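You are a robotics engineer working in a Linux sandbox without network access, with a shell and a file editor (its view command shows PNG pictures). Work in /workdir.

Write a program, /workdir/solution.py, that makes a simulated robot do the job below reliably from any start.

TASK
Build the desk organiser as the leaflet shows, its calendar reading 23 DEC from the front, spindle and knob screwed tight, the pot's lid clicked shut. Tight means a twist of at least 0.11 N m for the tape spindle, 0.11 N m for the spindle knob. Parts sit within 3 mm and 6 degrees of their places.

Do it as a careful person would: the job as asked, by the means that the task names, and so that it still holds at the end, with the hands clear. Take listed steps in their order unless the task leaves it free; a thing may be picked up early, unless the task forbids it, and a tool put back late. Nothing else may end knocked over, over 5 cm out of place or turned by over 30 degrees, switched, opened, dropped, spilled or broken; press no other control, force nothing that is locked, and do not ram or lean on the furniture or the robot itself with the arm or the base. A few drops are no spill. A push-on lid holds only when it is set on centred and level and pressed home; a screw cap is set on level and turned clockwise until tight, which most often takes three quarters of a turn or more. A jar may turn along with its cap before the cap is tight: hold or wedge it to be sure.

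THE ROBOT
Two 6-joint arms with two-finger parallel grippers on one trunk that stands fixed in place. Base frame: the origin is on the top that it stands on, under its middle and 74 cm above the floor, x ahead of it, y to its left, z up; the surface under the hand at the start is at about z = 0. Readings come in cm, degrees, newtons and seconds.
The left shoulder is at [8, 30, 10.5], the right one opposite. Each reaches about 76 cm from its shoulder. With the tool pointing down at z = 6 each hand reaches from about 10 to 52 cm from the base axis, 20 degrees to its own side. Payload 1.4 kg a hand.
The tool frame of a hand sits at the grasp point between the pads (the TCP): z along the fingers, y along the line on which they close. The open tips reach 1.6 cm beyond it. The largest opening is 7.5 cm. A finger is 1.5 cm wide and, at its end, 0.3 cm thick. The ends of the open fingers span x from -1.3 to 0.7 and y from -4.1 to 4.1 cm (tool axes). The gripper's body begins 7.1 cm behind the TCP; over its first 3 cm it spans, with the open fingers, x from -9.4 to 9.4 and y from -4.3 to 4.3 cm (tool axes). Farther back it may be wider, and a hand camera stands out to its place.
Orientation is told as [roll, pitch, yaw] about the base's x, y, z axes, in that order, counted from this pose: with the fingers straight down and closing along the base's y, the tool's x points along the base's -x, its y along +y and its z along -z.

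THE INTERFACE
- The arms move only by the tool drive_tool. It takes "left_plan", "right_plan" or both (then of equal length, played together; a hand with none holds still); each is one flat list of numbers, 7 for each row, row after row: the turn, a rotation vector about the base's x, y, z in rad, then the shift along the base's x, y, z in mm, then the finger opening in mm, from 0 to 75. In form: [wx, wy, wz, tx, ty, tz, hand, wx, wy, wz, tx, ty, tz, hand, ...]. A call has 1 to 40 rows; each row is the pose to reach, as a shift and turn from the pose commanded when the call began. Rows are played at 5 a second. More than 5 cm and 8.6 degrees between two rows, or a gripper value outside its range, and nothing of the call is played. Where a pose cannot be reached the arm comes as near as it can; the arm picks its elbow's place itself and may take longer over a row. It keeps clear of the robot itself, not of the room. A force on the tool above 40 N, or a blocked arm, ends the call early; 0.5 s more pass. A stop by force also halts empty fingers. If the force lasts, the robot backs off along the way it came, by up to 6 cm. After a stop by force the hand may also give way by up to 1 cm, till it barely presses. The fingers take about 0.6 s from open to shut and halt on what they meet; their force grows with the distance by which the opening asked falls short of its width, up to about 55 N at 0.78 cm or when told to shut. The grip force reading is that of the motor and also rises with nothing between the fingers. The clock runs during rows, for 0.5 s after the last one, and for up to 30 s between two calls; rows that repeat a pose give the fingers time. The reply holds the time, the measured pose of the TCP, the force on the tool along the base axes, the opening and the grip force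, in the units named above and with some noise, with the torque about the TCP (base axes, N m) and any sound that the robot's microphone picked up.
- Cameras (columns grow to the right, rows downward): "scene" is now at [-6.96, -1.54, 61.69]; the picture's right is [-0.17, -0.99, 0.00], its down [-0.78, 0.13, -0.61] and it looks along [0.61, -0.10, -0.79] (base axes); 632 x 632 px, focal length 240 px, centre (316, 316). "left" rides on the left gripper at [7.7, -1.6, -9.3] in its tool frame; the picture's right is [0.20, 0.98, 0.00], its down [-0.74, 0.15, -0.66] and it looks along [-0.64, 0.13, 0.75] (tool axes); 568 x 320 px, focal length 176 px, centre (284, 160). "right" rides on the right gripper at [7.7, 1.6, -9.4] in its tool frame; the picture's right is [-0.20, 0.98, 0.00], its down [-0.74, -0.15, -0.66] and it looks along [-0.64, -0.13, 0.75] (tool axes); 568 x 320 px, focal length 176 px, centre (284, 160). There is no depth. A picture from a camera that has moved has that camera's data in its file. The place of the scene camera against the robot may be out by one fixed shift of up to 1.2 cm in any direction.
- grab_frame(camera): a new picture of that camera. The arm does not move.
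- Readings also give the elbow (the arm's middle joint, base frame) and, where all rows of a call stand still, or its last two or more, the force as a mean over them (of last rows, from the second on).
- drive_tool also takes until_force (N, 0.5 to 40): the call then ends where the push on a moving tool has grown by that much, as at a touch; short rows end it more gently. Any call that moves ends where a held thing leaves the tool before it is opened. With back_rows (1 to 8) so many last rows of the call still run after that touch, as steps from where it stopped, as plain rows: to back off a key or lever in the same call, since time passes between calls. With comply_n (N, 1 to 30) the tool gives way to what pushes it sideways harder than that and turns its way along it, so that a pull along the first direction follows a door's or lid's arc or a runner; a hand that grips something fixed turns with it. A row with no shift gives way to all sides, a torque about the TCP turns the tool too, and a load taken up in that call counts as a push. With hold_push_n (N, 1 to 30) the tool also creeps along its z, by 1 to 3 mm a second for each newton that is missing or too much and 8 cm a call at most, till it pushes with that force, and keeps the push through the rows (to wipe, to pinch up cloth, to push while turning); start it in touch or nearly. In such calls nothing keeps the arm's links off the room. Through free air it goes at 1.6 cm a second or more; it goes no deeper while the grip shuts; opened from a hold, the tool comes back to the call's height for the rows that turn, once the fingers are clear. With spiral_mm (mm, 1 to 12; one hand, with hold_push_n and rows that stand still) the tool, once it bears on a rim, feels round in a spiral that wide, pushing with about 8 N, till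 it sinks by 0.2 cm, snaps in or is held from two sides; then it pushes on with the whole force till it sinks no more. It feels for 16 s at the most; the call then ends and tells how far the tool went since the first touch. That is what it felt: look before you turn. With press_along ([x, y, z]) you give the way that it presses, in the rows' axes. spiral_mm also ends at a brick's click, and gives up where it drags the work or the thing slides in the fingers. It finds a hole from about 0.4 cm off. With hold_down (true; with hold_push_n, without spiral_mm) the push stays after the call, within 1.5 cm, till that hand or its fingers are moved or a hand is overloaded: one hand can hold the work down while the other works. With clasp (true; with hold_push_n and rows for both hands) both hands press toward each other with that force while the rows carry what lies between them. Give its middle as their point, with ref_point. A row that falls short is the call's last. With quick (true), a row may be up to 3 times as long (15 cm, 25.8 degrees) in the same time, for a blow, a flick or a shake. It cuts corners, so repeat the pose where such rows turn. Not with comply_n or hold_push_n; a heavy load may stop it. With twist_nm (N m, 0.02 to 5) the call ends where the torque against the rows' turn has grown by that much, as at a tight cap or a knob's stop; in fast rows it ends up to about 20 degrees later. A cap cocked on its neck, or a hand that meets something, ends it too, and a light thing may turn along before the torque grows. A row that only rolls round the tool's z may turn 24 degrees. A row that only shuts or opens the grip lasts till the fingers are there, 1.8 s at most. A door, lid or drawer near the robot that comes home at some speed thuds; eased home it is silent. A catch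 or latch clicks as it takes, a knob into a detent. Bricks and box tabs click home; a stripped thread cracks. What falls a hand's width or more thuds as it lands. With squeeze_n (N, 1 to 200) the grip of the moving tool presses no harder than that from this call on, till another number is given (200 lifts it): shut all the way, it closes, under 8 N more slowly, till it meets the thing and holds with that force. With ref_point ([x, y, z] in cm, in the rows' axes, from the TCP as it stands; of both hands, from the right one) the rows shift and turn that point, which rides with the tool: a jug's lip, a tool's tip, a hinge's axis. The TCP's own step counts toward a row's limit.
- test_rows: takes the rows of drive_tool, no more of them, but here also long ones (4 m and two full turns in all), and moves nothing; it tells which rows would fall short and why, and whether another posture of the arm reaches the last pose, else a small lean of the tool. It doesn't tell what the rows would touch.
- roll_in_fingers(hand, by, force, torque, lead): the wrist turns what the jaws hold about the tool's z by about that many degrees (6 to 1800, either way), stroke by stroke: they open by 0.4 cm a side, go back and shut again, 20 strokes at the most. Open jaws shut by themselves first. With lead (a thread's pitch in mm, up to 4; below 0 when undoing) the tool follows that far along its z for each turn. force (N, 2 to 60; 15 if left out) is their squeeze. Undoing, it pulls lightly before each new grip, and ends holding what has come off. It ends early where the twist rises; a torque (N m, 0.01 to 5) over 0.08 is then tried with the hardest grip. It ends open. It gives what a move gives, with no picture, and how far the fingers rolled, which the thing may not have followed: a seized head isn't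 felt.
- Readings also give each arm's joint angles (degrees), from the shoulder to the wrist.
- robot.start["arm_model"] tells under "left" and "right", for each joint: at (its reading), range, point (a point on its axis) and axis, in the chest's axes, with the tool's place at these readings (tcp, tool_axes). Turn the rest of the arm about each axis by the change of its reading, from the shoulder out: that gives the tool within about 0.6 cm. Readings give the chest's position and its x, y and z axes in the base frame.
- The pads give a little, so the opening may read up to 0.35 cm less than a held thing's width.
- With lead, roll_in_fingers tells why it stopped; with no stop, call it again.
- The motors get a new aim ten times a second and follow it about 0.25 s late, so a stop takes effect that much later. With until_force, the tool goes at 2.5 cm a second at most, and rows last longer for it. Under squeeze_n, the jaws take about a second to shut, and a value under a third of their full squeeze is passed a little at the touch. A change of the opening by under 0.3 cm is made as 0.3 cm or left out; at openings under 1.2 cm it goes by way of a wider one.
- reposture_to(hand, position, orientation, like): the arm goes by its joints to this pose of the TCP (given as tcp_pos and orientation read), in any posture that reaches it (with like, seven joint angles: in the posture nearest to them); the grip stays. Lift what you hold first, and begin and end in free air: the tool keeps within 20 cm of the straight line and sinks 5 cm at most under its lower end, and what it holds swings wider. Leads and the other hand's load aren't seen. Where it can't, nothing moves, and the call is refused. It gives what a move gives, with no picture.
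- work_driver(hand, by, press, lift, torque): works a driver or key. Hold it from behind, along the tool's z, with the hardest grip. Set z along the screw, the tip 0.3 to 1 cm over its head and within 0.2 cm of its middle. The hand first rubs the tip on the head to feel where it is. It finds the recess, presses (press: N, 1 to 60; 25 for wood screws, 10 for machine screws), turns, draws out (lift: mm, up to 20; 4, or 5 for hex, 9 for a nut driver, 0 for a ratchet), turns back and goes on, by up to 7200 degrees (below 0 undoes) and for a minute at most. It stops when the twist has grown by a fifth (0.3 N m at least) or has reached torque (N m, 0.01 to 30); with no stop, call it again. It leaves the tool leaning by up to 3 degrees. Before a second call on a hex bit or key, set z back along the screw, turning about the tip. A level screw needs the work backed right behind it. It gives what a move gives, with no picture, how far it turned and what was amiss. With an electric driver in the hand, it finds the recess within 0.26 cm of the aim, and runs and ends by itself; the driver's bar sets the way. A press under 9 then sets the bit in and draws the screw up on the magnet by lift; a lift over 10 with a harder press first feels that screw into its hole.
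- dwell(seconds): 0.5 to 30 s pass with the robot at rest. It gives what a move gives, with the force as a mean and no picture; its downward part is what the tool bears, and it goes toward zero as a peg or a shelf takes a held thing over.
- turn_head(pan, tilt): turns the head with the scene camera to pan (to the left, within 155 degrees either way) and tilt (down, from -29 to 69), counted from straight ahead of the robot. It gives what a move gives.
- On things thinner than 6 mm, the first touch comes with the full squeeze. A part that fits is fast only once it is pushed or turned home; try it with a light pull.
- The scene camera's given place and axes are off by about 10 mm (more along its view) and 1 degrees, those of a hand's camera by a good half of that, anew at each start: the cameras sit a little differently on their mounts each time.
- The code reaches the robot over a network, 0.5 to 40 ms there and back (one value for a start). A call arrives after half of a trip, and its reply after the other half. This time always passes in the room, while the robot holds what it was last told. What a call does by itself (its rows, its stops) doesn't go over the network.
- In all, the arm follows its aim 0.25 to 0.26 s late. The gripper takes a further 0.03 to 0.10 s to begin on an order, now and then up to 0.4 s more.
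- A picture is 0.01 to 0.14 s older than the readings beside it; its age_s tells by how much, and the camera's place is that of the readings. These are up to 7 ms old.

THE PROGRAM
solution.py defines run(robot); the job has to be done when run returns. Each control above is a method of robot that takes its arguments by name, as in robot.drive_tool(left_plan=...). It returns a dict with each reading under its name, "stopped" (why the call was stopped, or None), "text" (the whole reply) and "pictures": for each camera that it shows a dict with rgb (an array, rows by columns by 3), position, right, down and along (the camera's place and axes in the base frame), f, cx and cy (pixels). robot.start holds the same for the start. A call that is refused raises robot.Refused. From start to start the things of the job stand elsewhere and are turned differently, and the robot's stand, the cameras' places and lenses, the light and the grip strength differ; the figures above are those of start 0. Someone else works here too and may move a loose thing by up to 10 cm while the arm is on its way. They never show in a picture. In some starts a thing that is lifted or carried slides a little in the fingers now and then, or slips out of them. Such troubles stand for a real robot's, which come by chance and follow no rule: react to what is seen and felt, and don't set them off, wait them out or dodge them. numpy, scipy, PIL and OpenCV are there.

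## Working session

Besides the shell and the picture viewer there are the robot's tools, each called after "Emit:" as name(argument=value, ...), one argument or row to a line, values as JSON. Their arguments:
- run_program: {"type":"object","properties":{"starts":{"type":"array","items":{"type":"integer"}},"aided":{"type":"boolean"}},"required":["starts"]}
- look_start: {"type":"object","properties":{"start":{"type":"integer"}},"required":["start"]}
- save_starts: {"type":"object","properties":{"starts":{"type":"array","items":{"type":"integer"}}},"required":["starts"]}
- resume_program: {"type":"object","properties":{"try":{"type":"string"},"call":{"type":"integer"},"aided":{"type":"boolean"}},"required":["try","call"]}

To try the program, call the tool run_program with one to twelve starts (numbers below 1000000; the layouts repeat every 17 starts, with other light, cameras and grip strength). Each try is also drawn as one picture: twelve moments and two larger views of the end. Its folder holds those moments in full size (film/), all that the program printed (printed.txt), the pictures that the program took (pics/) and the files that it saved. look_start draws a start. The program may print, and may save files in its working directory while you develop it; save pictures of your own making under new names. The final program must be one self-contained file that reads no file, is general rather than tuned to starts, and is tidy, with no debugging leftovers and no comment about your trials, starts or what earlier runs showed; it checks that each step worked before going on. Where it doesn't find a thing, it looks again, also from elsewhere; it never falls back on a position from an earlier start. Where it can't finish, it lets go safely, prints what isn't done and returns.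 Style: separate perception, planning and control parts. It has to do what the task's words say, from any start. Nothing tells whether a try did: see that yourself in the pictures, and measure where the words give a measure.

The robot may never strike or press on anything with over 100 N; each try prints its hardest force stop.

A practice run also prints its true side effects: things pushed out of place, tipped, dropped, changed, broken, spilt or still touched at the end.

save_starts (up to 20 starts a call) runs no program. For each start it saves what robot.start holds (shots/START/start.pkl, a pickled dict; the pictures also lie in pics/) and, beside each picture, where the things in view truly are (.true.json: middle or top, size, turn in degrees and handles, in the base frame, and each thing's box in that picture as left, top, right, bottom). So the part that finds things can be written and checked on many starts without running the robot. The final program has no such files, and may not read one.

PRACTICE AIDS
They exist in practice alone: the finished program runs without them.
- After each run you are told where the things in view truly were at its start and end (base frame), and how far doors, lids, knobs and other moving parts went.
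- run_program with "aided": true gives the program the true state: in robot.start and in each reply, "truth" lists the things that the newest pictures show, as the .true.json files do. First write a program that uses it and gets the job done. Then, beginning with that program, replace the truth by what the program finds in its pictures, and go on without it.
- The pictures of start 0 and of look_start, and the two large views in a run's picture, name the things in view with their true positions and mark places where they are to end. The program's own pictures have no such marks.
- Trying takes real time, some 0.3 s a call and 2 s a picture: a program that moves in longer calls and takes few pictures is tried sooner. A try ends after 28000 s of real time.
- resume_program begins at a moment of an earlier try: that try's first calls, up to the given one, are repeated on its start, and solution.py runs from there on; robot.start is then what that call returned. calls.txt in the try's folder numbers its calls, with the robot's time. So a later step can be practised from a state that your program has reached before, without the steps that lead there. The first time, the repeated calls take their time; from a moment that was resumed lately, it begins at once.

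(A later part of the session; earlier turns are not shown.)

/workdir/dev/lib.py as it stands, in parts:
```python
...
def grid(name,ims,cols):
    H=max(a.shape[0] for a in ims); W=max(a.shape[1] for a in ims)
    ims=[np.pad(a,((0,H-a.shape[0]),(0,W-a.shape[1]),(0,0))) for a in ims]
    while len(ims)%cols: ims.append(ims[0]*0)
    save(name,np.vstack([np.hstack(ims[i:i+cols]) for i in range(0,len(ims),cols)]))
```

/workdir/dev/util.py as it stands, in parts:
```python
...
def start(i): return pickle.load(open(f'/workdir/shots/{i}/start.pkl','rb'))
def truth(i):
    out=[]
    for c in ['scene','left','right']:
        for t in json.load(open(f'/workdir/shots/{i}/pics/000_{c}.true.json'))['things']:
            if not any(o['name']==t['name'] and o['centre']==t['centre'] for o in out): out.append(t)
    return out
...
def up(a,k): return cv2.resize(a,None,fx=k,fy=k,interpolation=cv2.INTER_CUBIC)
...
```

```bash
cd /workdir; cat src/20_shapes.py src/25_kit.py
```

```text
# ---------------------------------------------------------------------------
# Shapes: convex solids, and the edges by which a camera can locate them
# ---------------------------------------------------------------------------

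UNSEEN, OUTLINE, SHADE = 0, 1, 2


def edge_rows(start, end, face_a, face_b, alone, both, step=0.25, trim=0.1):
    """Samples along one edge: point, tangent, the normals of its two faces, and how
    it looks when one of the faces is in view (alone) or both are."""
    start, end = np.asarray(start, float), np.asarray(end, float)
    length = norm(end - start)
    trim = trim if length > 1 else 0
    count = max(1, round((length - 2 * trim) / step))
    along = trim + (length - 2 * trim) * (np.arange(count) + 0.5) / count
    tangent = (end - start) / length
    rest = np.r_[tangent, face_a, face_b, alone, both, (length - 2 * trim) / count]
    return np.c_[start + along[:, None] * tangent, np.tile(rest, (count, 1))]


def rim_edges(polygon, z, alone, both, up=1, step=0.25):
    """The rim of a hole in a level face; the polygon runs anticlockwise."""
    corners = np.c_[polygon, np.full(len(polygon), z)]
    return np.vstack([edge_rows(a, b, up * Z, unit(np.cross(Z, b - a)), alone, both, step)
                      for a, b in zip(corners, np.roll(corners, -1, axis=0))])


def circle(radius, centre=(0, 0), sides=32):
    angles = 2 * math.pi * np.arange(sides) / sides
    return np.c_[np.cos(angles), np.sin(angles)] * radius + centre


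def rectangle(length, width, centre=(0, 0)):
    return np.array([[-1, -1], [1, -1], [1, 1], [-1, 1]]) * [length / 2, width / 2] + centre


class Solid:
    """The convex hull of some corners."""

    def __init__(self, corners):
        self.hull = ConvexHull(np.asarray(corners, float))
        self.corners = self.hull.points[self.hull.vertices]
        _, first = np.unique(self.hull.equations.round(4) + 0.0, axis=0, return_index=True)
        self.planes = self.hull.equations[first]
        self.centre = (self.corners.min(0) + self.corners.max(0)) / 2
        self.radius = np.linalg.norm(self.corners - self.centre, axis=1).max()

    def edges(self, step=0.25):
        hull, rows = self.hull, []
        for face, neighbours in enumerate(hull.neighbors):
            for corner, other in enumerate(neighbours):
                a, b = hull.equations[face, :3], hull.equations[other, :3]
                if other > face and a @ b < 0.9999:
                    ends = hull.points[np.delete(hull.simplices[face], corner)]
                    rows.append(edge_rows(*ends, a, b, OUTLINE, SHADE if a @ b < 0.7 else UNSEEN, step))
        return np.vstack(rows)

    def distance(self, points):
        """Below zero inside; outside it is never more than the true distance."""
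        return (points @ self.planes[:, :3].T + self.planes[:, 3]).max(-1)

    def hides(self, eye, points, margin):
        """Which sight lines from the eye to the points pass through the grown solid."""
        outside = self.planes[:, :3] @ eye + self.planes[:, 3] - margin
        rate = (points - eye) @ self.planes[:, :3].T
        crossing = -outside / np.where(abs(rate) < 1e-9, 1e-9, rate)
        enter = np.where(rate < 0, crossing, 0).max(1)
        return enter < np.where(rate >= 0, crossing, 1).min(1)


def prism(polygon, low, high):
    return Solid([(x, y, z) for x, y in polygon for z in (low, high)])


def box(low, high):
    return Solid(list(itertools.product(*zip(low, high))))


class Shape:
    """A rigid thing of one colour: its solids and its edges."""

    def __init__(self, colour, solids, marks=(), plain=(), step=0.25, edges=None):
        self.colour = colour
        self.solids = list(solids) + list(plain)
        self.edges = np.vstack([s.edges(step) for s in solids] + list(marks)) if edges is None else edges
        self.corners = np.vstack([s.corners for s in self.solids])
        self.size = np.ptp(self.corners, axis=0)
        self.radius = np.linalg.norm(self.corners, axis=1).max()

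    def distance(self, points):
        return np.min([s.distance(points) for s in self.solids], axis=0)
# ---------------------------------------------------------------------------
# The kit and the gripper. The base's x runs to the right and its y to the back.
# ---------------------------------------------------------------------------

BASE_TOP = 1.8
SLOT_FLOOR, POCKET_FLOOR = 0.6, 1.2
STUD = (12.7, -3.6)
SLOTS = [(-10.5, y) for y in (4.8, 1.6, -1.6, -4.8)]
CUP_WELLS = [(x, 3.8) for x in (-1.5, 4.7, 10.9)]
CUBE_WELLS = [(-2.8, -1.8), (1.2, -1.8)]
BAR_WELL, POT_WELL = (-0.8, -5.4), (6.6, -3.6)


def base_shape():
    marks = [rim_edges(rectangle(9.12, 0.72, at), BASE_TOP, SHADE, SHADE) for at in SLOTS]
    wells = [circle(2.46, at, 48) for at in CUP_WELLS] + [rectangle(3.72, 3.72, at) for at in CUBE_WELLS]
    wells += [rectangle(7.72, 1.72, BAR_WELL), circle(2.26, POT_WELL, 48)]
    marks += [rim_edges(well, BASE_TOP, UNSEEN, SHADE) for well in wells]
    return Shape("wood", [prism(rectangle(32, 14), 0, BASE_TOP)], marks, [prism(circle(0.3, STUD, 8), BASE_TOP, 3.0)])


def board_shape(length, width, height):
    return Shape("wood", [prism(rectangle(length, width), 0, height)], step=0.4)


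def vessel_shape(colour, radius, height, wall):
    return Shape(colour, [prism(circle(radius), -height / 2, height / 2)],
                 [rim_edges(circle(radius - wall), height / 2, SHADE, SHADE)])


def roll_shape(colour, core=1.55):
    cores = [rim_edges(circle(core), up * 0.75, OUTLINE, OUTLINE, up) for up in (1, -1)]
    return Shape(colour, [prism(circle(2.3), -0.75, 0.75)], cores)


def divider_shape(colour, height, r=2.0):
    arc = np.linspace(0, math.pi / 2, 7)
    half = [(4.5, -height / 2)] + [(4.5 - r + r * math.cos(a), height / 2 - r + r * math.sin(a)) for a in arc]
    return Shape(colour, [Solid([(side * x, y, z) for x, z in half for side in (1, -1) for y in (0.3, -0.3)])])


def block_shape(colour, size):
    return Shape(colour, [box(-np.array(size) / 2, np.array(size) / 2)])


def spindle_shape(r=1.3, top=1.85):
    return Shape("wood", [prism(circle(r), -2.95, top)], plain=[prism(circle(0.3, sides=8), top, 2.95)])


def knob_shape(r=1.6, h=1.6):
    return Shape("brown", [prism(circle(r), -h / 2, h / 2)])


def lid_shape(plug=1.85, low=-0.75, high=-0.35, grip=0.8):
    return Shape("brown", [prism(circle(2.2), low, high), prism(circle(grip), high, 1.25), prism(circle(plug), -1.25, low)])
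```

```bash
cd /workdir; cat src/30_vision.py dev/lib.py dev/util.py
```

```text
# ---------------------------------------------------------------------------
# Perception: pictures, and fitting a shape to the edges in a picture
# ---------------------------------------------------------------------------

# Hue and its tolerance, then the ranges of saturation and of brightness (the table is 1).
COLOURS = {
    "teal": (180, 16, 0.4, 1.1, 0.05, 1.2),
    "orange": (22, 12, 0.68, 1.1, 0.2, 1.8),
    "yellow": (50, 9, 0.58, 1.1, 0.15, 1.6),
    "pink": (327, 16, 0.3, 0.9, 0.25, 1.7),
    "green": (148, 15, 0.42, 1.1, 0.12, 1.2),
    "blue": (229, 14, 0.45, 1.1, 0.12, 1.3),
    "white": (0, 180, -0.1, 0.17, 0.35, 2.0),
    "brown": (15, 40, 0.08, 0.75, 0.06, 0.45),
    "wood": (32, 11, 0.24, 0.72, 0.12, 1.6),
    "black": (0, 180, -0.1, 0.4, -0.1, 0.36),
}


def ramp(value, width):
    return np.clip(0.5 + value / width, 0, 1)


class View:
    """One picture, balanced so that the table is white. The methods take points in the camera's axes."""

    def __init__(self, camera, picture, white=None):
        self.camera = camera
        self.rgb = picture["rgb"]
        self.focal = picture["f"]
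        self.centre = np.array([picture["cx"], picture["cy"]]) - 0.5
        self.white = self.find_white(white)
        self.balanced = (self.rgb / self.white).astype(np.float32)
        self.linear = self.balanced ** 1.5
        self.hsv = cv2.cvtColor(cv2.GaussianBlur(self.balanced, (0, 0), 0.7), cv2.COLOR_RGB2HSV)
        self.matches = {}

    def find_white(self, earlier):
        pixels = self.rgb[::4, ::4].reshape(-1, 3).astype(float) + 1
        tinted = pixels if earlier is None else pixels / unit(earlier)
        pale = pixels[tinted.min(1) > (0.78 if earlier is None else 0.86) * tinted.max(1)]
        if len(pale) < 200:
            return np.full(3, 190.0) if earlier is None else earlier
        white = np.median(pale[pale.sum(1) >= np.percentile(pale.sum(1), 75)], axis=0)
        return white if earlier is None else unit(unit(white) + 2 * unit(earlier)) * norm(white)

    def match(self, colour):
        """How well each pixel fits a colour, from 0 to 1."""
        if colour not in self.matches:
            hue, spread, pale, rich, dark, bright = COLOURS[colour]
            h, s, v = cv2.split(self.hsv)
            fit = ramp(spread + 3 * (spread == 180) - abs(wrap(h - hue, 360)), 6)
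            fit *= ramp(s - pale, 0.1) * ramp(rich - s, 0.1) * ramp(v - dark, 0.06) * ramp(bright - v, 0.15)
            self.matches[colour] = fit.astype(np.float32)
        return self.matches[colour]

    def project(self, points):
        return points[..., :2] / np.maximum(points[..., 2:], 0.01) * self.focal + self.centre

    def shows(self, points, border=3):
        pixel, (rows, columns) = self.project(points), self.rgb.shape[:2]
        return ((points[..., 2] > 1.5) & (pixel.min(-1) > border)
                & (pixel[..., 0] < columns - 1 - border) & (pixel[..., 1] < rows - 1 - border))

    @staticmethod
    def sample(image, pixels):
        return cv2.remap(image, pixels.astype(np.float32), None, cv2.INTER_LINEAR, borderMode=cv2.BORDER_REPLICATE)


def hidden(points, blockers):
    """Which points (camera axes) lie behind the blockers: (solid, its pose, margin)."""
    mask = np.zeros(len(points), bool)
    rays = unit(points)
    for solid, place, margin in blockers:
        centre = apply(place, solid.centre)
        near = ~mask & (norm(centre) ** 2 - (rays @ centre) ** 2 < (solid.radius + margin + 0.3) ** 2)
        if near.any():
            back = inverse(place)
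            mask[near] = solid.hides(back[:3, 3], apply(back, points[near]), margin)
    return mask


class EdgeProbe:
    """The edges of a shape that a camera should see, and the picture's evidence across each."""

    STEP = 0.5
    BLOOM = 0.2

    def __init__(self, view, shape, place, up, blockers):
        rows = shape.edges
        points = apply(place, rows[:, :3])
        tangent, face_a, face_b = (rows[:, i:i + 3] @ place[:3, :3].T for i in (3, 6, 9))
        rays = unit(points)
        facing_a, facing_b = -(rays * face_a).sum(1), -(rays * face_b).sum(1)
        both = np.minimum(facing_a, facing_b) > 0
        kind = np.where(both, rows[:, 13], rows[:, 12])
        keep = (np.maximum(facing_a, facing_b) > 0) & (kind != UNSEEN) & view.shows(points)
        keep &= ~both | (np.minimum(facing_a, facing_b) > 0.12)
        keep[keep] = ~hidden(points[keep], blockers + [(s, place, -0.03) for s in shape.solids])

        rise = (face_a - face_b) @ up
        outward = np.where(both[:, None], (face_b - face_a) * np.where(rise < 0, -1, 1)[:, None], face_a + face_b)
        plane = np.cross(tangent, rays)
        plane *= np.sign((plane * outward).sum(1))[:, None]
        spacing = rows[:, 14] * np.linalg.norm(plane, axis=1) * view.focal / np.maximum(points[:, 2], 1)
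        keep &= np.diff(np.floor(np.cumsum(np.minimum(spacing, 1) * keep)), prepend=0) > 0

        self.view, self.shape = view, shape
        self.local = rows[keep, :3]
        self.normal = unit(plane[keep, :2])
        self.outline = kind[keep] == OUTLINE
        self.either_way = (both & (abs(rise) < 0.5))[keep]
        self.length = np.clip(spacing[keep], 1, 3)

    def slopes(self, place):
        """How each edge moves across itself, in pixels, as the shape is nudged."""
        points = apply(place, self.local)
        depth = points[:, 2:]
        pull = np.c_[self.normal / depth, -(self.normal * points[:, :2]).sum(1, keepdims=True) / depth ** 2]
        pull = pull @ place[:3, :3] * self.view.focal
        return np.c_[pull, np.cross(self.local, pull)]

    def read(self, place, reach):
        """Offsets across the edges, and for each the edge strength, its likeness and its sign."""
        view = self.view
        offsets = np.arange(-reach - 2, reach + 2.01, self.STEP)
        line = view.project(apply(place, self.local))[:, None] + offsets[:, None] * self.normal[:, None]
        along = (self.normal[:, ::-1] * [1, -1])[:, None]
        colour = sum(view.sample(view.linear, line + k * along) for k in (-1, 0, 1)) / 3
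        match = view.sample(view.match(self.shape.colour), line)
        change = colour[:, 5:-3] - colour[:, 3:-5]
        level = (colour[:, 6:-2] + colour[:, 2:-6]).mean(2) + 0.12
        darkening = -change.mean(2)
        shade = np.where(self.either_way[:, None], abs(darkening), np.maximum(darkening, -0.25 * darkening))
        strength = np.where(self.outline[:, None], np.sqrt((change ** 2).mean(2)), shade)
        inside, outside = match[:, :-8], match[:, 8:]
        likeness = (0.15 + 0.85 * inside) * np.where(self.outline[:, None], 1 - 0.5 * outside, 1)
        return offsets[4:-4], strength, np.tanh(strength / level / 0.06) * likeness, np.tanh(4 * darkening / level)

    def nearest(self, place, spread):
        """The best edge near each sample: its offset and how convincing it is."""
        offsets, strength, likeness, darkening = self.read(place, math.ceil(2 * spread + 1))
        left, middle, right = strength[:, :-2], strength[:, 1:-1], strength[:, 2:]
        merit = ((middle > left) & (middle >= right)) * likeness[:, 1:-1]
        rank = merit * np.sqrt(middle) * np.exp(-0.5 * (offsets[1:-1] / spread) ** 2)
        at = np.arange(len(merit)), rank.argmax(1)
        curve = np.minimum(left[at] - 2 * middle[at] + right[at], -1e-9)
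        fine = np.clip(0.5 * (left[at] - right[at]) / curve, -0.5, 0.5) * self.STEP
        return offsets[1:-1][at[1]] + fine - self.BLOOM * darkening[:, 1:-1][at], merit[at]

    def best_step(self, place, covariance, random):
        """A coarse search among the nudges that the covariance allows."""
        slopes = self.slopes(place)
        spread = np.sqrt(((slopes @ covariance) * slopes).sum(1))
        offsets, _, likeness, _ = self.read(place, int(np.clip(3 * np.median(spread), 4, 40)))
        few = np.unique(np.linspace(0, len(slopes) - 1, 250).astype(int))
        slopes, likeness = slopes[few], np.pad(likeness[few], ((0, 0), (1, 1)))
        weights = np.linalg.inv(covariance + 1e-12 * np.eye(6))
        mean, scatter = np.zeros(6), covariance * 1.5
        for count in (2500, 800, 500, 400, 300, 300):
            blur = max(0.25 * math.sqrt(np.median(((slopes @ scatter) * slopes).sum(1))), 0.5) / self.STEP
            field = ndimage.gaussian_filter1d(likeness, blur, axis=1, mode="constant")
            field[:, [0, -1]] = 0
            steps = mean + random.standard_normal((count, 6)) @ np.linalg.cholesky(scatter + 1e-12 * np.eye(6)).T
            columns = np.rint((steps @ slopes.T - offsets[0]) / self.STEP).astype(int) + 1
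            score = field[np.arange(len(few)), np.clip(columns, 0, field.shape[1] - 1)] @ self.length[few]
            score *= np.exp(-0.004 * ((steps @ weights) * steps).sum(1))
            best = steps[np.argsort(-score)[:30]]
            mean, scatter = best.mean(0), 1.2 * np.cov(best.T) + 0.08 * scatter
        return mean


class Fit:
    """A shape fitted to one picture, starting from an expected pose and its covariance."""

    def __init__(self, view, shape, expected, covariance, up, blockers):
        self.place, self.step = expected, np.zeros(6)
        self.information, self.pull = np.zeros((6, 6)), np.zeros(6)
        self.quality = self.length = 0.0
        random = np.random.default_rng(0)
        for share in (1, 0.1, 0.01):
            probe = EdgeProbe(view, shape, self.place, up, blockers)
            if probe.length.sum() < 15:
                return
            slopes = probe.slopes(self.place)
            if np.median(((slopes @ covariance) * slopes).sum(1)) * share < 1:
                break
            self.step = self.step + probe.best_step(self.place, covariance * share, random)
            self.place = nudged(expected, self.step)
        for spread in (2.5, 1.5, 1.0, 1.0):
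            if spread > 1:
                probe = EdgeProbe(view, shape, self.place, up, blockers)
            if probe.length.sum() < 15:
                return
            self.refine(probe, spread, expected, covariance)
        self.probe = probe

    def refine(self, probe, spread, expected, covariance):
        offset, merit = probe.nearest(self.place, spread)
        slopes = probe.slopes(self.place)
        offset = offset + slopes @ self.step
        slopes = np.c_[slopes, probe.outline]
        swell = 0.0
        for _ in range(3):
            self.misses = offset - slopes @ np.r_[self.step, swell]
            weight = merit * probe.length / (1 + (self.misses / (0.5 * spread)) ** 2) ** 2
            weight *= min(0.7, 250 / max(weight.sum(), 1e-6))
            normal, right = slopes.T @ (slopes * weight[:, None]), slopes.T @ (weight * offset)
            stiffness = normal[6, 6] + 1 / 0.15 ** 2
            self.information = normal[:6, :6] - np.outer(normal[6, :6], normal[6, :6]) / stiffness
            wish = right[:6] - normal[6, :6] * right[6] / stiffness
            self.pull = np.linalg.solve(np.eye(6) + self.information @ covariance, wish)
            self.step = covariance @ self.pull
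            swell = (right[6] - normal[6, :6] @ self.step) / stiffness
        self.place = nudged(expected, self.step)
        self.agrees = (abs(self.misses) < 0.8) & (merit > 0.12)
        self.length = float(probe.length.sum())
        self.quality = float(probe.length @ self.agrees) / self.length
import sys,glob
exec('\n'.join(open(f).read() for f in sorted(glob.glob('/workdir/src/*.py'))))
from util import *
np.set_printoptions(precision=3,suppress=True,linewidth=200)
def cam_pose(p):
    u,_,vt=np.linalg.svd(np.c_[p['right'],p['down'],p['along']]); return pose(p['position'],u@vt)
def read_pose(r,s): return pose(r[s+'_tcp_pos'],Rotation.from_euler('xyz',r[s+'_orientation'],degrees=True).as_matrix()@TOOL_DOWN)
def overlay(view,fits,k=2,gam=.75):
    a=up((255*(view.rgb/255.)**gam).astype('u1'),k)
    for F in fits:
        if not hasattr(F,'probe'): continue
        uv=view.project(apply(F.place,F.probe.local))
        for (x,y),ok in zip(uv,F.agrees): cv2.circle(a,(int((x+.5)*k*4),int((y+.5)*k*4)),3,(0,255,0) if ok else (255,0,0),-1,cv2.LINE_AA,2)
    return a
def grid(name,ims,cols):
    H=max(a.shape[0] for a in ims); W=max(a.shape[1] for a in ims)
    ims=[np.pad(a,((0,H-a.shape[0]),(0,W-a.shape[1]),(0,0))) for a in ims]
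    while len(ims)%cols: ims.append(ims[0]*0)
    save(name,np.vstack([np.hstack(ims[i:i+cols]) for i in range(0,len(ims),cols)]))
import json,pickle,numpy as np,cv2
def start(i): return pickle.load(open(f'/workdir/shots/{i}/start.pkl','rb'))
def truth(i):
    out=[]
    for c in ['scene','left','right']:
        for t in json.load(open(f'/workdir/shots/{i}/pics/000_{c}.true.json'))['things']:
            if not any(o['name']==t['name'] and o['centre']==t['centre'] for o in out): out.append(t)
    return out
def save(n,rgb): cv2.imwrite(f'/workdir/v/{n}.png',np.ascontiguousarray(rgb[...,::-1]))
def up(a,k): return cv2.resize(a,None,fx=k,fy=k,interpolation=cv2.INTER_CUBIC)
import glob,os
def pic(path):
    d=json.load(open(path[:-4]+'.json')); d={k:(np.array(v) if isinstance(v,list) else v) for k,v in d.items()}
    d['rgb']=cv2.imread(path)[...,::-1].copy(); return d
def sheet(name,paths,cols=3,k=1,flip=True):
    ims=[]
    for p in paths:
        a=cv2.imread(p)[...,::-1].copy()
        if flip and 'scene' not in p: a=a[::-1,::-1].copy()
        if k!=1: a=up(a,k)
        cv2.putText(a,os.path.basename(p)[:-4],(5,18),0,.6,(255,255,0),2); ims.append(a)
    H=max(a.shape[0] for a in ims); W=max(a.shape[1] for a in ims)
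    ims=[np.pad(a,((0,H-a.shape[0]),(0,W-a.shape[1]),(0,0))) for a in ims]
    while len(ims)%cols: ims.append(ims[0]*0)
    save(name,np.vstack([np.hstack(ims[i:i+cols]) for i in range(0,len(ims),cols)]))
```

View /workdir/start0/pics/000_scene.png

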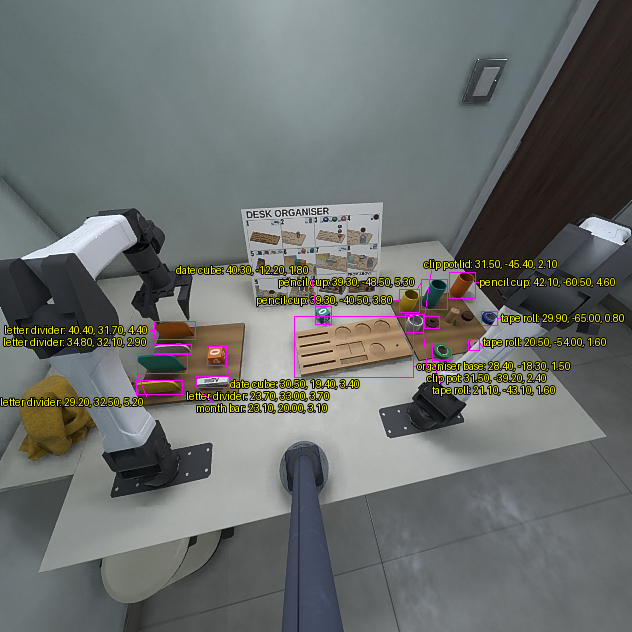

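```bash
cd /workdir; cat exp/common1.py exp/e2.py dev/f1.py dev/c4.py; ls runs/* | head -60; python3 -c "
import sys; sys.path.insert(0,'dev')
from util import *
for t in truth(0): print(t)
"
```

```text
import pickle,time
def read_pose(r,s): return pose(r[s+'_tcp_pos'],Rotation.from_euler('xyz',r[s+'_orientation'],degrees=True).as_matrix()@TOOL_DOWN)
LOG=[]
class A:
    def __init__(s,robot,side):
        s.r=robot; s.side=side; s.ch=Chain(robot.start['arm_model'][side]['point'][0]); s.cmd=read_pose(robot.start,side); s.g=75; s.last=robot.start
    def rows(s,poses,**kw):
        rows=[]
        for T in poses:
            assert s.ch.margin(T)>0.5*DEG,(T,s.ch.solve(T)/DEG)
            rows+=list(rotvec(T[:3,:3]@s.cmd[:3,:3].T))+list((T[:3,3]-s.cmd[:3,3])*10)+[s.g]
        r=s.r.drive_tool(**{s.side+'_plan':[float(x) for x in rows]},**kw); s.cmd=poses[-1]; s.last=r
        if 'reach' in r['text'] or r['stopped']: print(r['text'])
        return r
    def go(s,T,tag='',look=True,hold=1):
        qa,qb=s.ch.solve(s.cmd),s.ch.solve(T); d=difference(s.cmd,T)
        n=int(max(norm(d[:3])/3,norm(d[3:])/(6*DEG),abs(qa-qb).max()/(6*DEG)))+1
        ps=[s.ch.forward(qa+(qb-qa)*k/n) for k in range(1,n+1)]+[T]*hold
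        while ps: r=s.rows(ps[:40]); ps=ps[40:]
        s.note(tag,look)
    def note(s,tag,look):
        p=s.r.grab_frame(camera=s.side)['pictures'][s.side] if look else None
        LOG.append(dict(tag=tag,side=s.side,cmd=s.cmd,r={k:v for k,v in s.last.items() if k not in('pictures','truth')},pic=p))
def run(robot):
    L=A(robot,'left'); R=A(robot,'right'); rng=np.random.default_rng(0)
    def both(tag):
        R.note(tag,True); L.note(tag,True); LOG[-1]['scene']=robot.grab_frame(camera='scene')['pictures']['scene']
    try:
        L.go(hand_pose([38,30,16],0,10*DEG),'up',False)
        R.go(shifted(R.cmd,[0,0,4]),'up',False)
        R.go(hand_pose([28,-22,16],10*DEG,5*DEG),'up',False)
        L.go(hand_pose([27,8,16],-60*DEG,30*DEG),'up',False)
        L.go(hand_pose([27,3,12],-90*DEG,45*DEG),'up',False)
        for yaw,g in((0,75),(0,0),(45,75),(90,75),(90,0),(-90,75),(-90,20)):
            R.g=g; R.go(hand_pose([29,-17,8],yaw*DEG),'up',False,hold=3); both('g')
        R.g=75
        R.go(hand_pose([28,-22,16],10*DEG,5*DEG),'up',False)
        for p,yaw,lean in(([24,-27,6],0,10),([24,-27,6],-60,20),([30,-45,13],0,0),([30,-52,13],-30,0),([31,-52,11],-90,-10),([30,-60,12],-40,0)):
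            R.go(hand_pose(p,yaw*DEG,lean*DEG),'parts',True)
            if p[2]<10 and yaw: R.go(hand_pose([26,-30,15],0,5*DEG),'up',False)
    finally:
        pickle.dump(LOG,open('log.pkl','wb'))
# finger edge model by bundle adjustment
from lib import *
from scipy import optimize
log=pickle.load(open('../runs/003_start2/log.pkl','rb'))
D=[d for d in log if d['pic'] is not None]
NOM={s:np.mean([inverse(read_pose(e['r'],s))@cam_pose(e['pic']) for e in D if e['side']==s],0) for s in('left','right')}
def edges(p,g):
    tip=[.7,p[0],1.45]; conc=[.7,p[1],-1.0]; conc2=[.7,p[2],-1.4]; knee=[.7,p[3],-4.8]
    b=[[p[4],0,1.45],[p[5],0,.8],[p[6],0,-.5],[p[7],0,-2.]]
    rows=[]
    for sg in(1,-1):
        f=lambda v:np.array([v[0],sg*(v[1]+g/2),v[2]])
        for a,c,n in((tip,conc,10),(conc2,knee,14)): rows.append(np.c_[np.linspace(f(a),f(c),n),np.tile(np.r_[unit(f(c)-f(a)),X,sg*Y,OUTLINE,UNSEEN,.25],(n,1))])
        for a,c in zip(b,b[1:]): rows.append(np.c_[np.linspace(f(a),f(c),6),np.tile(np.r_[unit(f(c)-f(a)),-sg*Y,unit([-1,0,.7]),OUTLINE,UNSEEN,.25],(6,1))])
        rows.append(np.r_[f([.7,.08,p[8]]),Y,X,Z,OUTLINE,UNSEEN,.25][None])
    return np.vstack(rows)
class S:
    colour='black'; solids=[]
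    def __init__(s,e): s.edges=e
p0=np.array([.2,.63,.8,2.2,-.3,-.8,-1.7,-3.,1.6])
items=[]
for i in range(17):
    st=start(i)
    for s in('left','right'): items.append(dict(key=(i,s),view=View(s,st['pictures'][s]),g=7.49,side=s))
for e in [e for e in D if e['tag']=='cal'][::2]+[e for e in D if e['tag']=='cal'][1::6]:
    g=e['r'][e['side']+'_opening']
    if g>2: items.append(dict(key=(2,e['side']),view=View(e['side'],e['pic']),g=g,side=e['side']))
cov=np.diag([.6]*3+[.6*DEG]*3)**2
def adj(T):
    R,t=T[:3,:3],T[:3,3]; K=np.array([[0,-t[2],t[1]],[t[2],0,-t[0]],[-t[1],t[0],0]]); return np.block([[R,K@R],[0*R,R]])
keys=sorted({it['key'] for it in items}); mo={k:np.zeros(6) for k in keys}
for k,v in {(2,'right'):[-0.379,-0.616,0.1,0,0,0],(2,'left'):[1.375,-0.008,.3,0,0,0]}.items(): pass
for rnd in range(4):
    for it in items:
        N=NOM[it['side']]; A=adj(N)
        Z0=inverse(nudged(N,mo[it['key']])); F=Fit(it['view'],S(edges(p0,it['g'])),Z0,A@(cov*(1 if rnd==0 else .02))@A.T,Z,[]); it['F']=F
        if rnd==0 and (it['g']>7.48): mo[it['key']]=difference(N,inverse(F.place))
        pr=F.probe; off,me=pr.nearest(F.place,1.5); it['x']=it['view'].project(apply(F.place,pr.local))+off[:,None]*pr.normal; it['w']=me>.3
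        E=edges(p0,it['g']); it['i']=[np.argmin(np.linalg.norm(E[:,:3]-l,axis=1)) for l in pr.local]
    known={(2,'right'):[7.376,1.016],(2,'left'):[9.145,-1.549]}
    def res(x):
        p=x[:9]; o=[]; Es={}
        for it in items:
            j=keys.index(it['key']); M=nudged(NOM[it['side']],x[9+6*j:15+6*j])
            if it['g'] not in Es: Es[it['g']]=edges(p,it['g'])
            uv=it['view'].project(apply(inverse(M),Es[it['g']][it['i'],:3])); o.append((((uv-it['x'])*it['F'].probe.normal).sum(1)*it['w'])/.3)
        for k,v in known.items(): j=keys.index(k); o.append((nudged(NOM[k[1]],x[9+6*j:15+6*j])[:2,3]-v)/.02)
        return np.r_[np.concatenate(o),(x[9:].reshape(-1,6)/np.sqrt(np.diag(cov))).ravel(),(p[8]-1.6)/.001]
    r=optimize.least_squares(res,np.r_[p0,np.concatenate([mo[k] for k in keys])],loss='cauchy',max_nfev=6,x_scale='jac'); p0=r.x[:9]
    for j,k in enumerate(keys): mo[k]=r.x[9+6*j:15+6*j]
    print(p0,np.median(abs(r.fun))*.3,np.mean([it['F'].quality for it in items]))
ms=np.array([np.r_[nudged(NOM[k[1]],mo[k])[:3,3]-NOM[k[1]][:3,3],mo[k][3:]/DEG] for k in keys]); print(ms.mean(0),ms.std(0),abs(ms).max(0)); print(ms[4:6]); print([round(it['F'].quality,2) for it in items])
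grid('a',[overlay(items[i]['view'],[items[i]['F']],2.5)[250:750,300:1150] for i in(0,1,38,60)],2)
from trk import *
D=pickle.load(open('c3.pkl','rb'))
def grav(ch,q):
    P,A,T=ch.frames(q)
    ms=[(1.5,(P[1]+P[2])/2,2),(1.0,(P[2]+P[3])/2,3),(.4,(P[3]+P[4])/2,4),(.4,P[4],5),(.7,apply(T,[-3.5,0,-8]),6)]
    t=np.zeros(6)
    for m,c,n in ms:
        for j in range(n): t[j]+=A[j]@np.cross(c-P[j],[0,0,-m*9.8])/100
    return t
for s in('right','left'):
    ch=Chain([6,30 if s=='left' else -30]); ds=[d for d in D if d['side']==s and d['tag']=='cal' and d['inl']>.8]
    M=inverse(ds[0]['T'])@ds[0]['N']
    for d in ds:
        d['q']=ch.solve(d['N']@inverse(M)); d['g']=grav(ch,d['q']); d['e']=np.tanh((ch.solve(d['cmd'])-d['q'])/(.1*DEG))
    def pred(x,d):
        q=d['q']+x[:6]*DEG+x[6:12]*DEG*d['g']-x[24:30]*DEG*d['e']+x[30:36]*DEG*(d['q']-[0,.3,1.7,1.2,0,0])
        W=pose(x[18:21],rot(x[21:24]*DEG))
        F=pose(ch.foot)
        return nudged(F@W@inverse(F)@ch.forward(q),np.r_[x[36:39],x[39:42]*DEG])@pose(x[12:15])@M@pose((0,0,0),rot(x[15:18]*DEG))
    for name,pr in dict(off=[3]*6+[1e-4]*6+[.5]*3+[1]*3+[.1]*3+[.3]*3+[1e-4]*18,grav=[3]*6+[1]*6+[.5]*3+[1]*3+[.1]*3+[.3]*3+[1e-4]*18,bl=[3]*6+[1]*6+[.5]*3+[1]*3+[.1]*3+[.3]*3+[.3]*6+[1e-4]*12,all=[3]*6+[1]*6+[.5]*3+[1]*3+[1]*3+[.3]*3+[.3]*6+[1]*6+[1e-4]*6).items():
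        def res(x):
            o=[]
            for d in ds:
                r=difference(d['C'],pred(x,d)); S=np.linalg.inv(d['H'])*.3**2*4+np.diag([.04]*3+[.1*DEG]*3)**2
                o.append(np.linalg.solve(np.linalg.cholesky(S),r))
            return np.r_[np.concatenate(o),x/np.array(pr)]
        x=optimize.least_squares(res,np.zeros(42),x_scale=pr,loss='soft_l1',f_scale=2).x
        e=np.array([np.r_[((d['C']@inverse(M))[:3,3]-(pred(x,d)@inverse(M))[:3,3])*10,rotvec(d['C'][:3,:3]@pred(x,d)[:3,:3].T)/DEG] for d in ds])
        print(s,name,len(ds),'rms',np.sqrt((e**2).mean(0)),'med',np.median(abs(e),0))
        print('  off',x[:6],'grav',x[6:12],'\n  mount',x[12:18],'foot',x[18:24],'\n  bl',x[24:30],'gain',x[30:36])
    print('g mean/std',np.mean([d['g'] for d in ds],0),np.std([d['g'] for d in ds],0))
runs/002_start0:
calls.txt
film
film.png
pics
printed.txt
solution.py

runs/003_start2:
calls.txt
film
film.png
log.pkl
pics
printed.txt
solution.py

runs/003_start9:
calls.txt
film
film.png
log.pkl
pics
printed.txt
solution.py

runs/004_start0:
calls.txt
film
film.png
log.pkl
pics
printed.txt
solution.py
{'name': 'organiser base', 'centre': [28.4, -18.3, 1.5], 'size': [32.0, 14.0, 3.0], 'yaw': -89.0, 'tilt': 0, 'foot_top_z': [0.0, 3.0], 'box': [294, 316, 413, 377]}
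{'name': 'letter divider', 'centre': [34.8, 32.1, 2.9], 'size': [9.0, 0.6, 5.0], 'yaw': -94.0, 'tilt': 0, 'foot_top_z': [0.4, 5.4], 'box': [153, 344, 191, 354]}
{'name': 'letter divider', 'centre': [23.7, 33.0, 3.7], 'size': [9.0, 0.6, 6.5], 'yaw': -94.0, 'tilt': 0, 'foot_top_z': [0.4, 6.9], 'box': [136, 380, 182, 394]}
{'name': 'letter divider', 'centre': [40.4, 31.7, 4.4], 'size': [9.0, 0.6, 8.0], 'yaw': -94.0, 'tilt': 0, 'foot_top_z': [0.4, 8.4], 'box': [154, 321, 195, 339]}
{'name': 'letter divider', 'centre': [29.2, 32.5, 5.2], 'size': [9.0, 0.6, 9.5], 'yaw': -94.0, 'tilt': 0, 'foot_top_z': [0.4, 9.9], 'box': [137, 353, 187, 373]}
{'name': 'pencil cup', 'centre': [39.3, -48.5, 5.3], 'size': [4.8, 4.8, 9.0], 'yaw': 90.0, 'tilt': 0, 'foot_top_z': [0.8, 9.8], 'box': [421, 279, 447, 309]}
{'name': 'pencil cup', 'centre': [42.1, -60.5, 4.6], 'size': [4.8, 4.8, 7.5], 'yaw': 132.0, 'tilt': 0, 'foot_top_z': [0.8, 8.3], 'box': [449, 272, 475, 298]}
{'name': 'pencil cup', 'centre': [39.3, -40.5, 3.8], 'size': [4.8, 4.8, 6.0], 'yaw': 90.0, 'tilt': 0, 'foot_top_z': [0.8, 6.8], 'box': [399, 289, 419, 312]}
{'name': 'date cube', 'centre': [40.3, -12.2, 1.8], 'size': [3.6, 3.6, 3.6], 'yaw': -155.0, 'tilt': 0, 'foot_top_z': [0.0, 3.6], 'box': [315, 306, 331, 324]}
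{'name': 'date cube', 'centre': [30.5, 19.4, 3.4], 'size': [3.6, 3.6, 3.6], 'yaw': -4.0, 'tilt': 0, 'foot_top_z': [1.6, 5.2], 'box': [207, 346, 226, 365]}
{'name': 'month bar', 'centre': [23.1, 20.0, 3.1], 'size': [7.6, 1.6, 1.6], 'yaw': -94.0, 'tilt': 0, 'foot_top_z': [2.3, 3.9], 'box': [196, 376, 229, 387]}
{'name': 'clip pot', 'centre': [31.5, -39.2, 2.4], 'size': [4.4, 4.4, 3.2], 'yaw': 90.0, 'tilt': 0, 'foot_top_z': [0.8, 4.0], 'box': [405, 314, 423, 332]}
{'name': 'tape roll', 'centre': [20.5, -54.0, 1.6], 'size': [4.6, 4.6, 1.5], 'yaw': -178.0, 'tilt': 0, 'foot_top_z': [0.8, 2.3], 'box': [468, 339, 479, 350]}
{'name': 'tape roll', 'centre': [21.1, -43.1, 1.6], 'size': [4.6, 4.6, 1.5], 'yaw': 99.0, 'tilt': 0, 'foot_top_z': [0.8, 2.3], 'box': [432, 343, 451, 360]}
{'name': 'tape roll', 'centre': [29.9, -65.0, 0.8], 'size': [4.6, 4.6, 1.5], 'yaw': -1.0, 'tilt': 0, 'foot_top_z': [0.0, 1.5], 'box': [481, 311, 497, 325]}
{'name': 'clip pot lid', 'centre': [31.5, -45.4, 2.1], 'size': [4.4, 4.4, 2.5], 'yaw': 90.0, 'tilt': 0, 'foot_top_z': [0.8, 3.3], 'box': [424, 316, 439, 328]}
```

```bash
cd /workdir/dev; cat > m0.py <<'E'
from lib import *
log=pickle.load(open('../runs/004_start0/log.pkl','rb'))
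P=[e for e in log if e['tag']=='parts']
grid('a',[up((255*(e['pic']['rgb'][::-1,::-1]/255.)**.75).astype('u1'),1.7) for e in P],2)
print(log[-1]['r']['text'])
for k in ('head pan, tilt',): print(start(0).keys())
E
OMP_NUM_THREADS=1 python3 m0.py; tail -30 ../runs/004_start0/printed.txt
```

```text
clock: 52.0
left_tcp_pos: [27.0, 2.93, 12.06]
left_orientation: [0.4, -44.9, -90.1]
left_wrist_force: [-0.2, -0.5, 0.6]
left_torque: [0.03, 0.02, 0.02]
left_opening: 7.5
left_gripper_force: 0.1
left_joint angles: [41.3, -6.9, 0.0, 118.9, 34.4, 58.2, -38.8]
left_elbow: [5.1, 30.81, 36.71]
right_tcp_pos: [30.17, -59.87, 12.24]
right_orientation: [0.3, -0.2, -40.1]
right_wrist_force: [-3.1, 2.4, -2.1]
right_torque: [0.03, -0.05, -0.01]
right_opening: 7.5
right_gripper_force: 0.0
right_joint angles: [-50.0, 37.1, 0.0, 55.9, 86.9, 89.7, -9.9]
right_elbow: [17.49, -43.7, 31.58]
right joints allow a turn about the tool's z of: [130.0, -110.0]
chest position: [-0.01, -0.0, 10.48]
chest axes: [[1.0, 0.0, 0.0], [0.0, 1.0, 0.0], [0.0, 0.0, 1.0]]
head pan, tilt: [-9.7, 52.1]
dict_keys(['stopped', 'text', 'clock', 'left_tcp_pos', 'left_orientation', 'left_wrist_force', 'left_torque', 'left_opening', 'left_gripper_force', 'left_joint angles', 'left_elbow', 'right_tcp_pos', 'right_orientation', 'right_wrist_force', 'right_torque', 'right_opening', 'right_gripper_force', 'right_joint angles', 'right_elbow', 'chest position', 'chest axes', 'head pan, tilt', 'pictures', 'arm_model'])
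```

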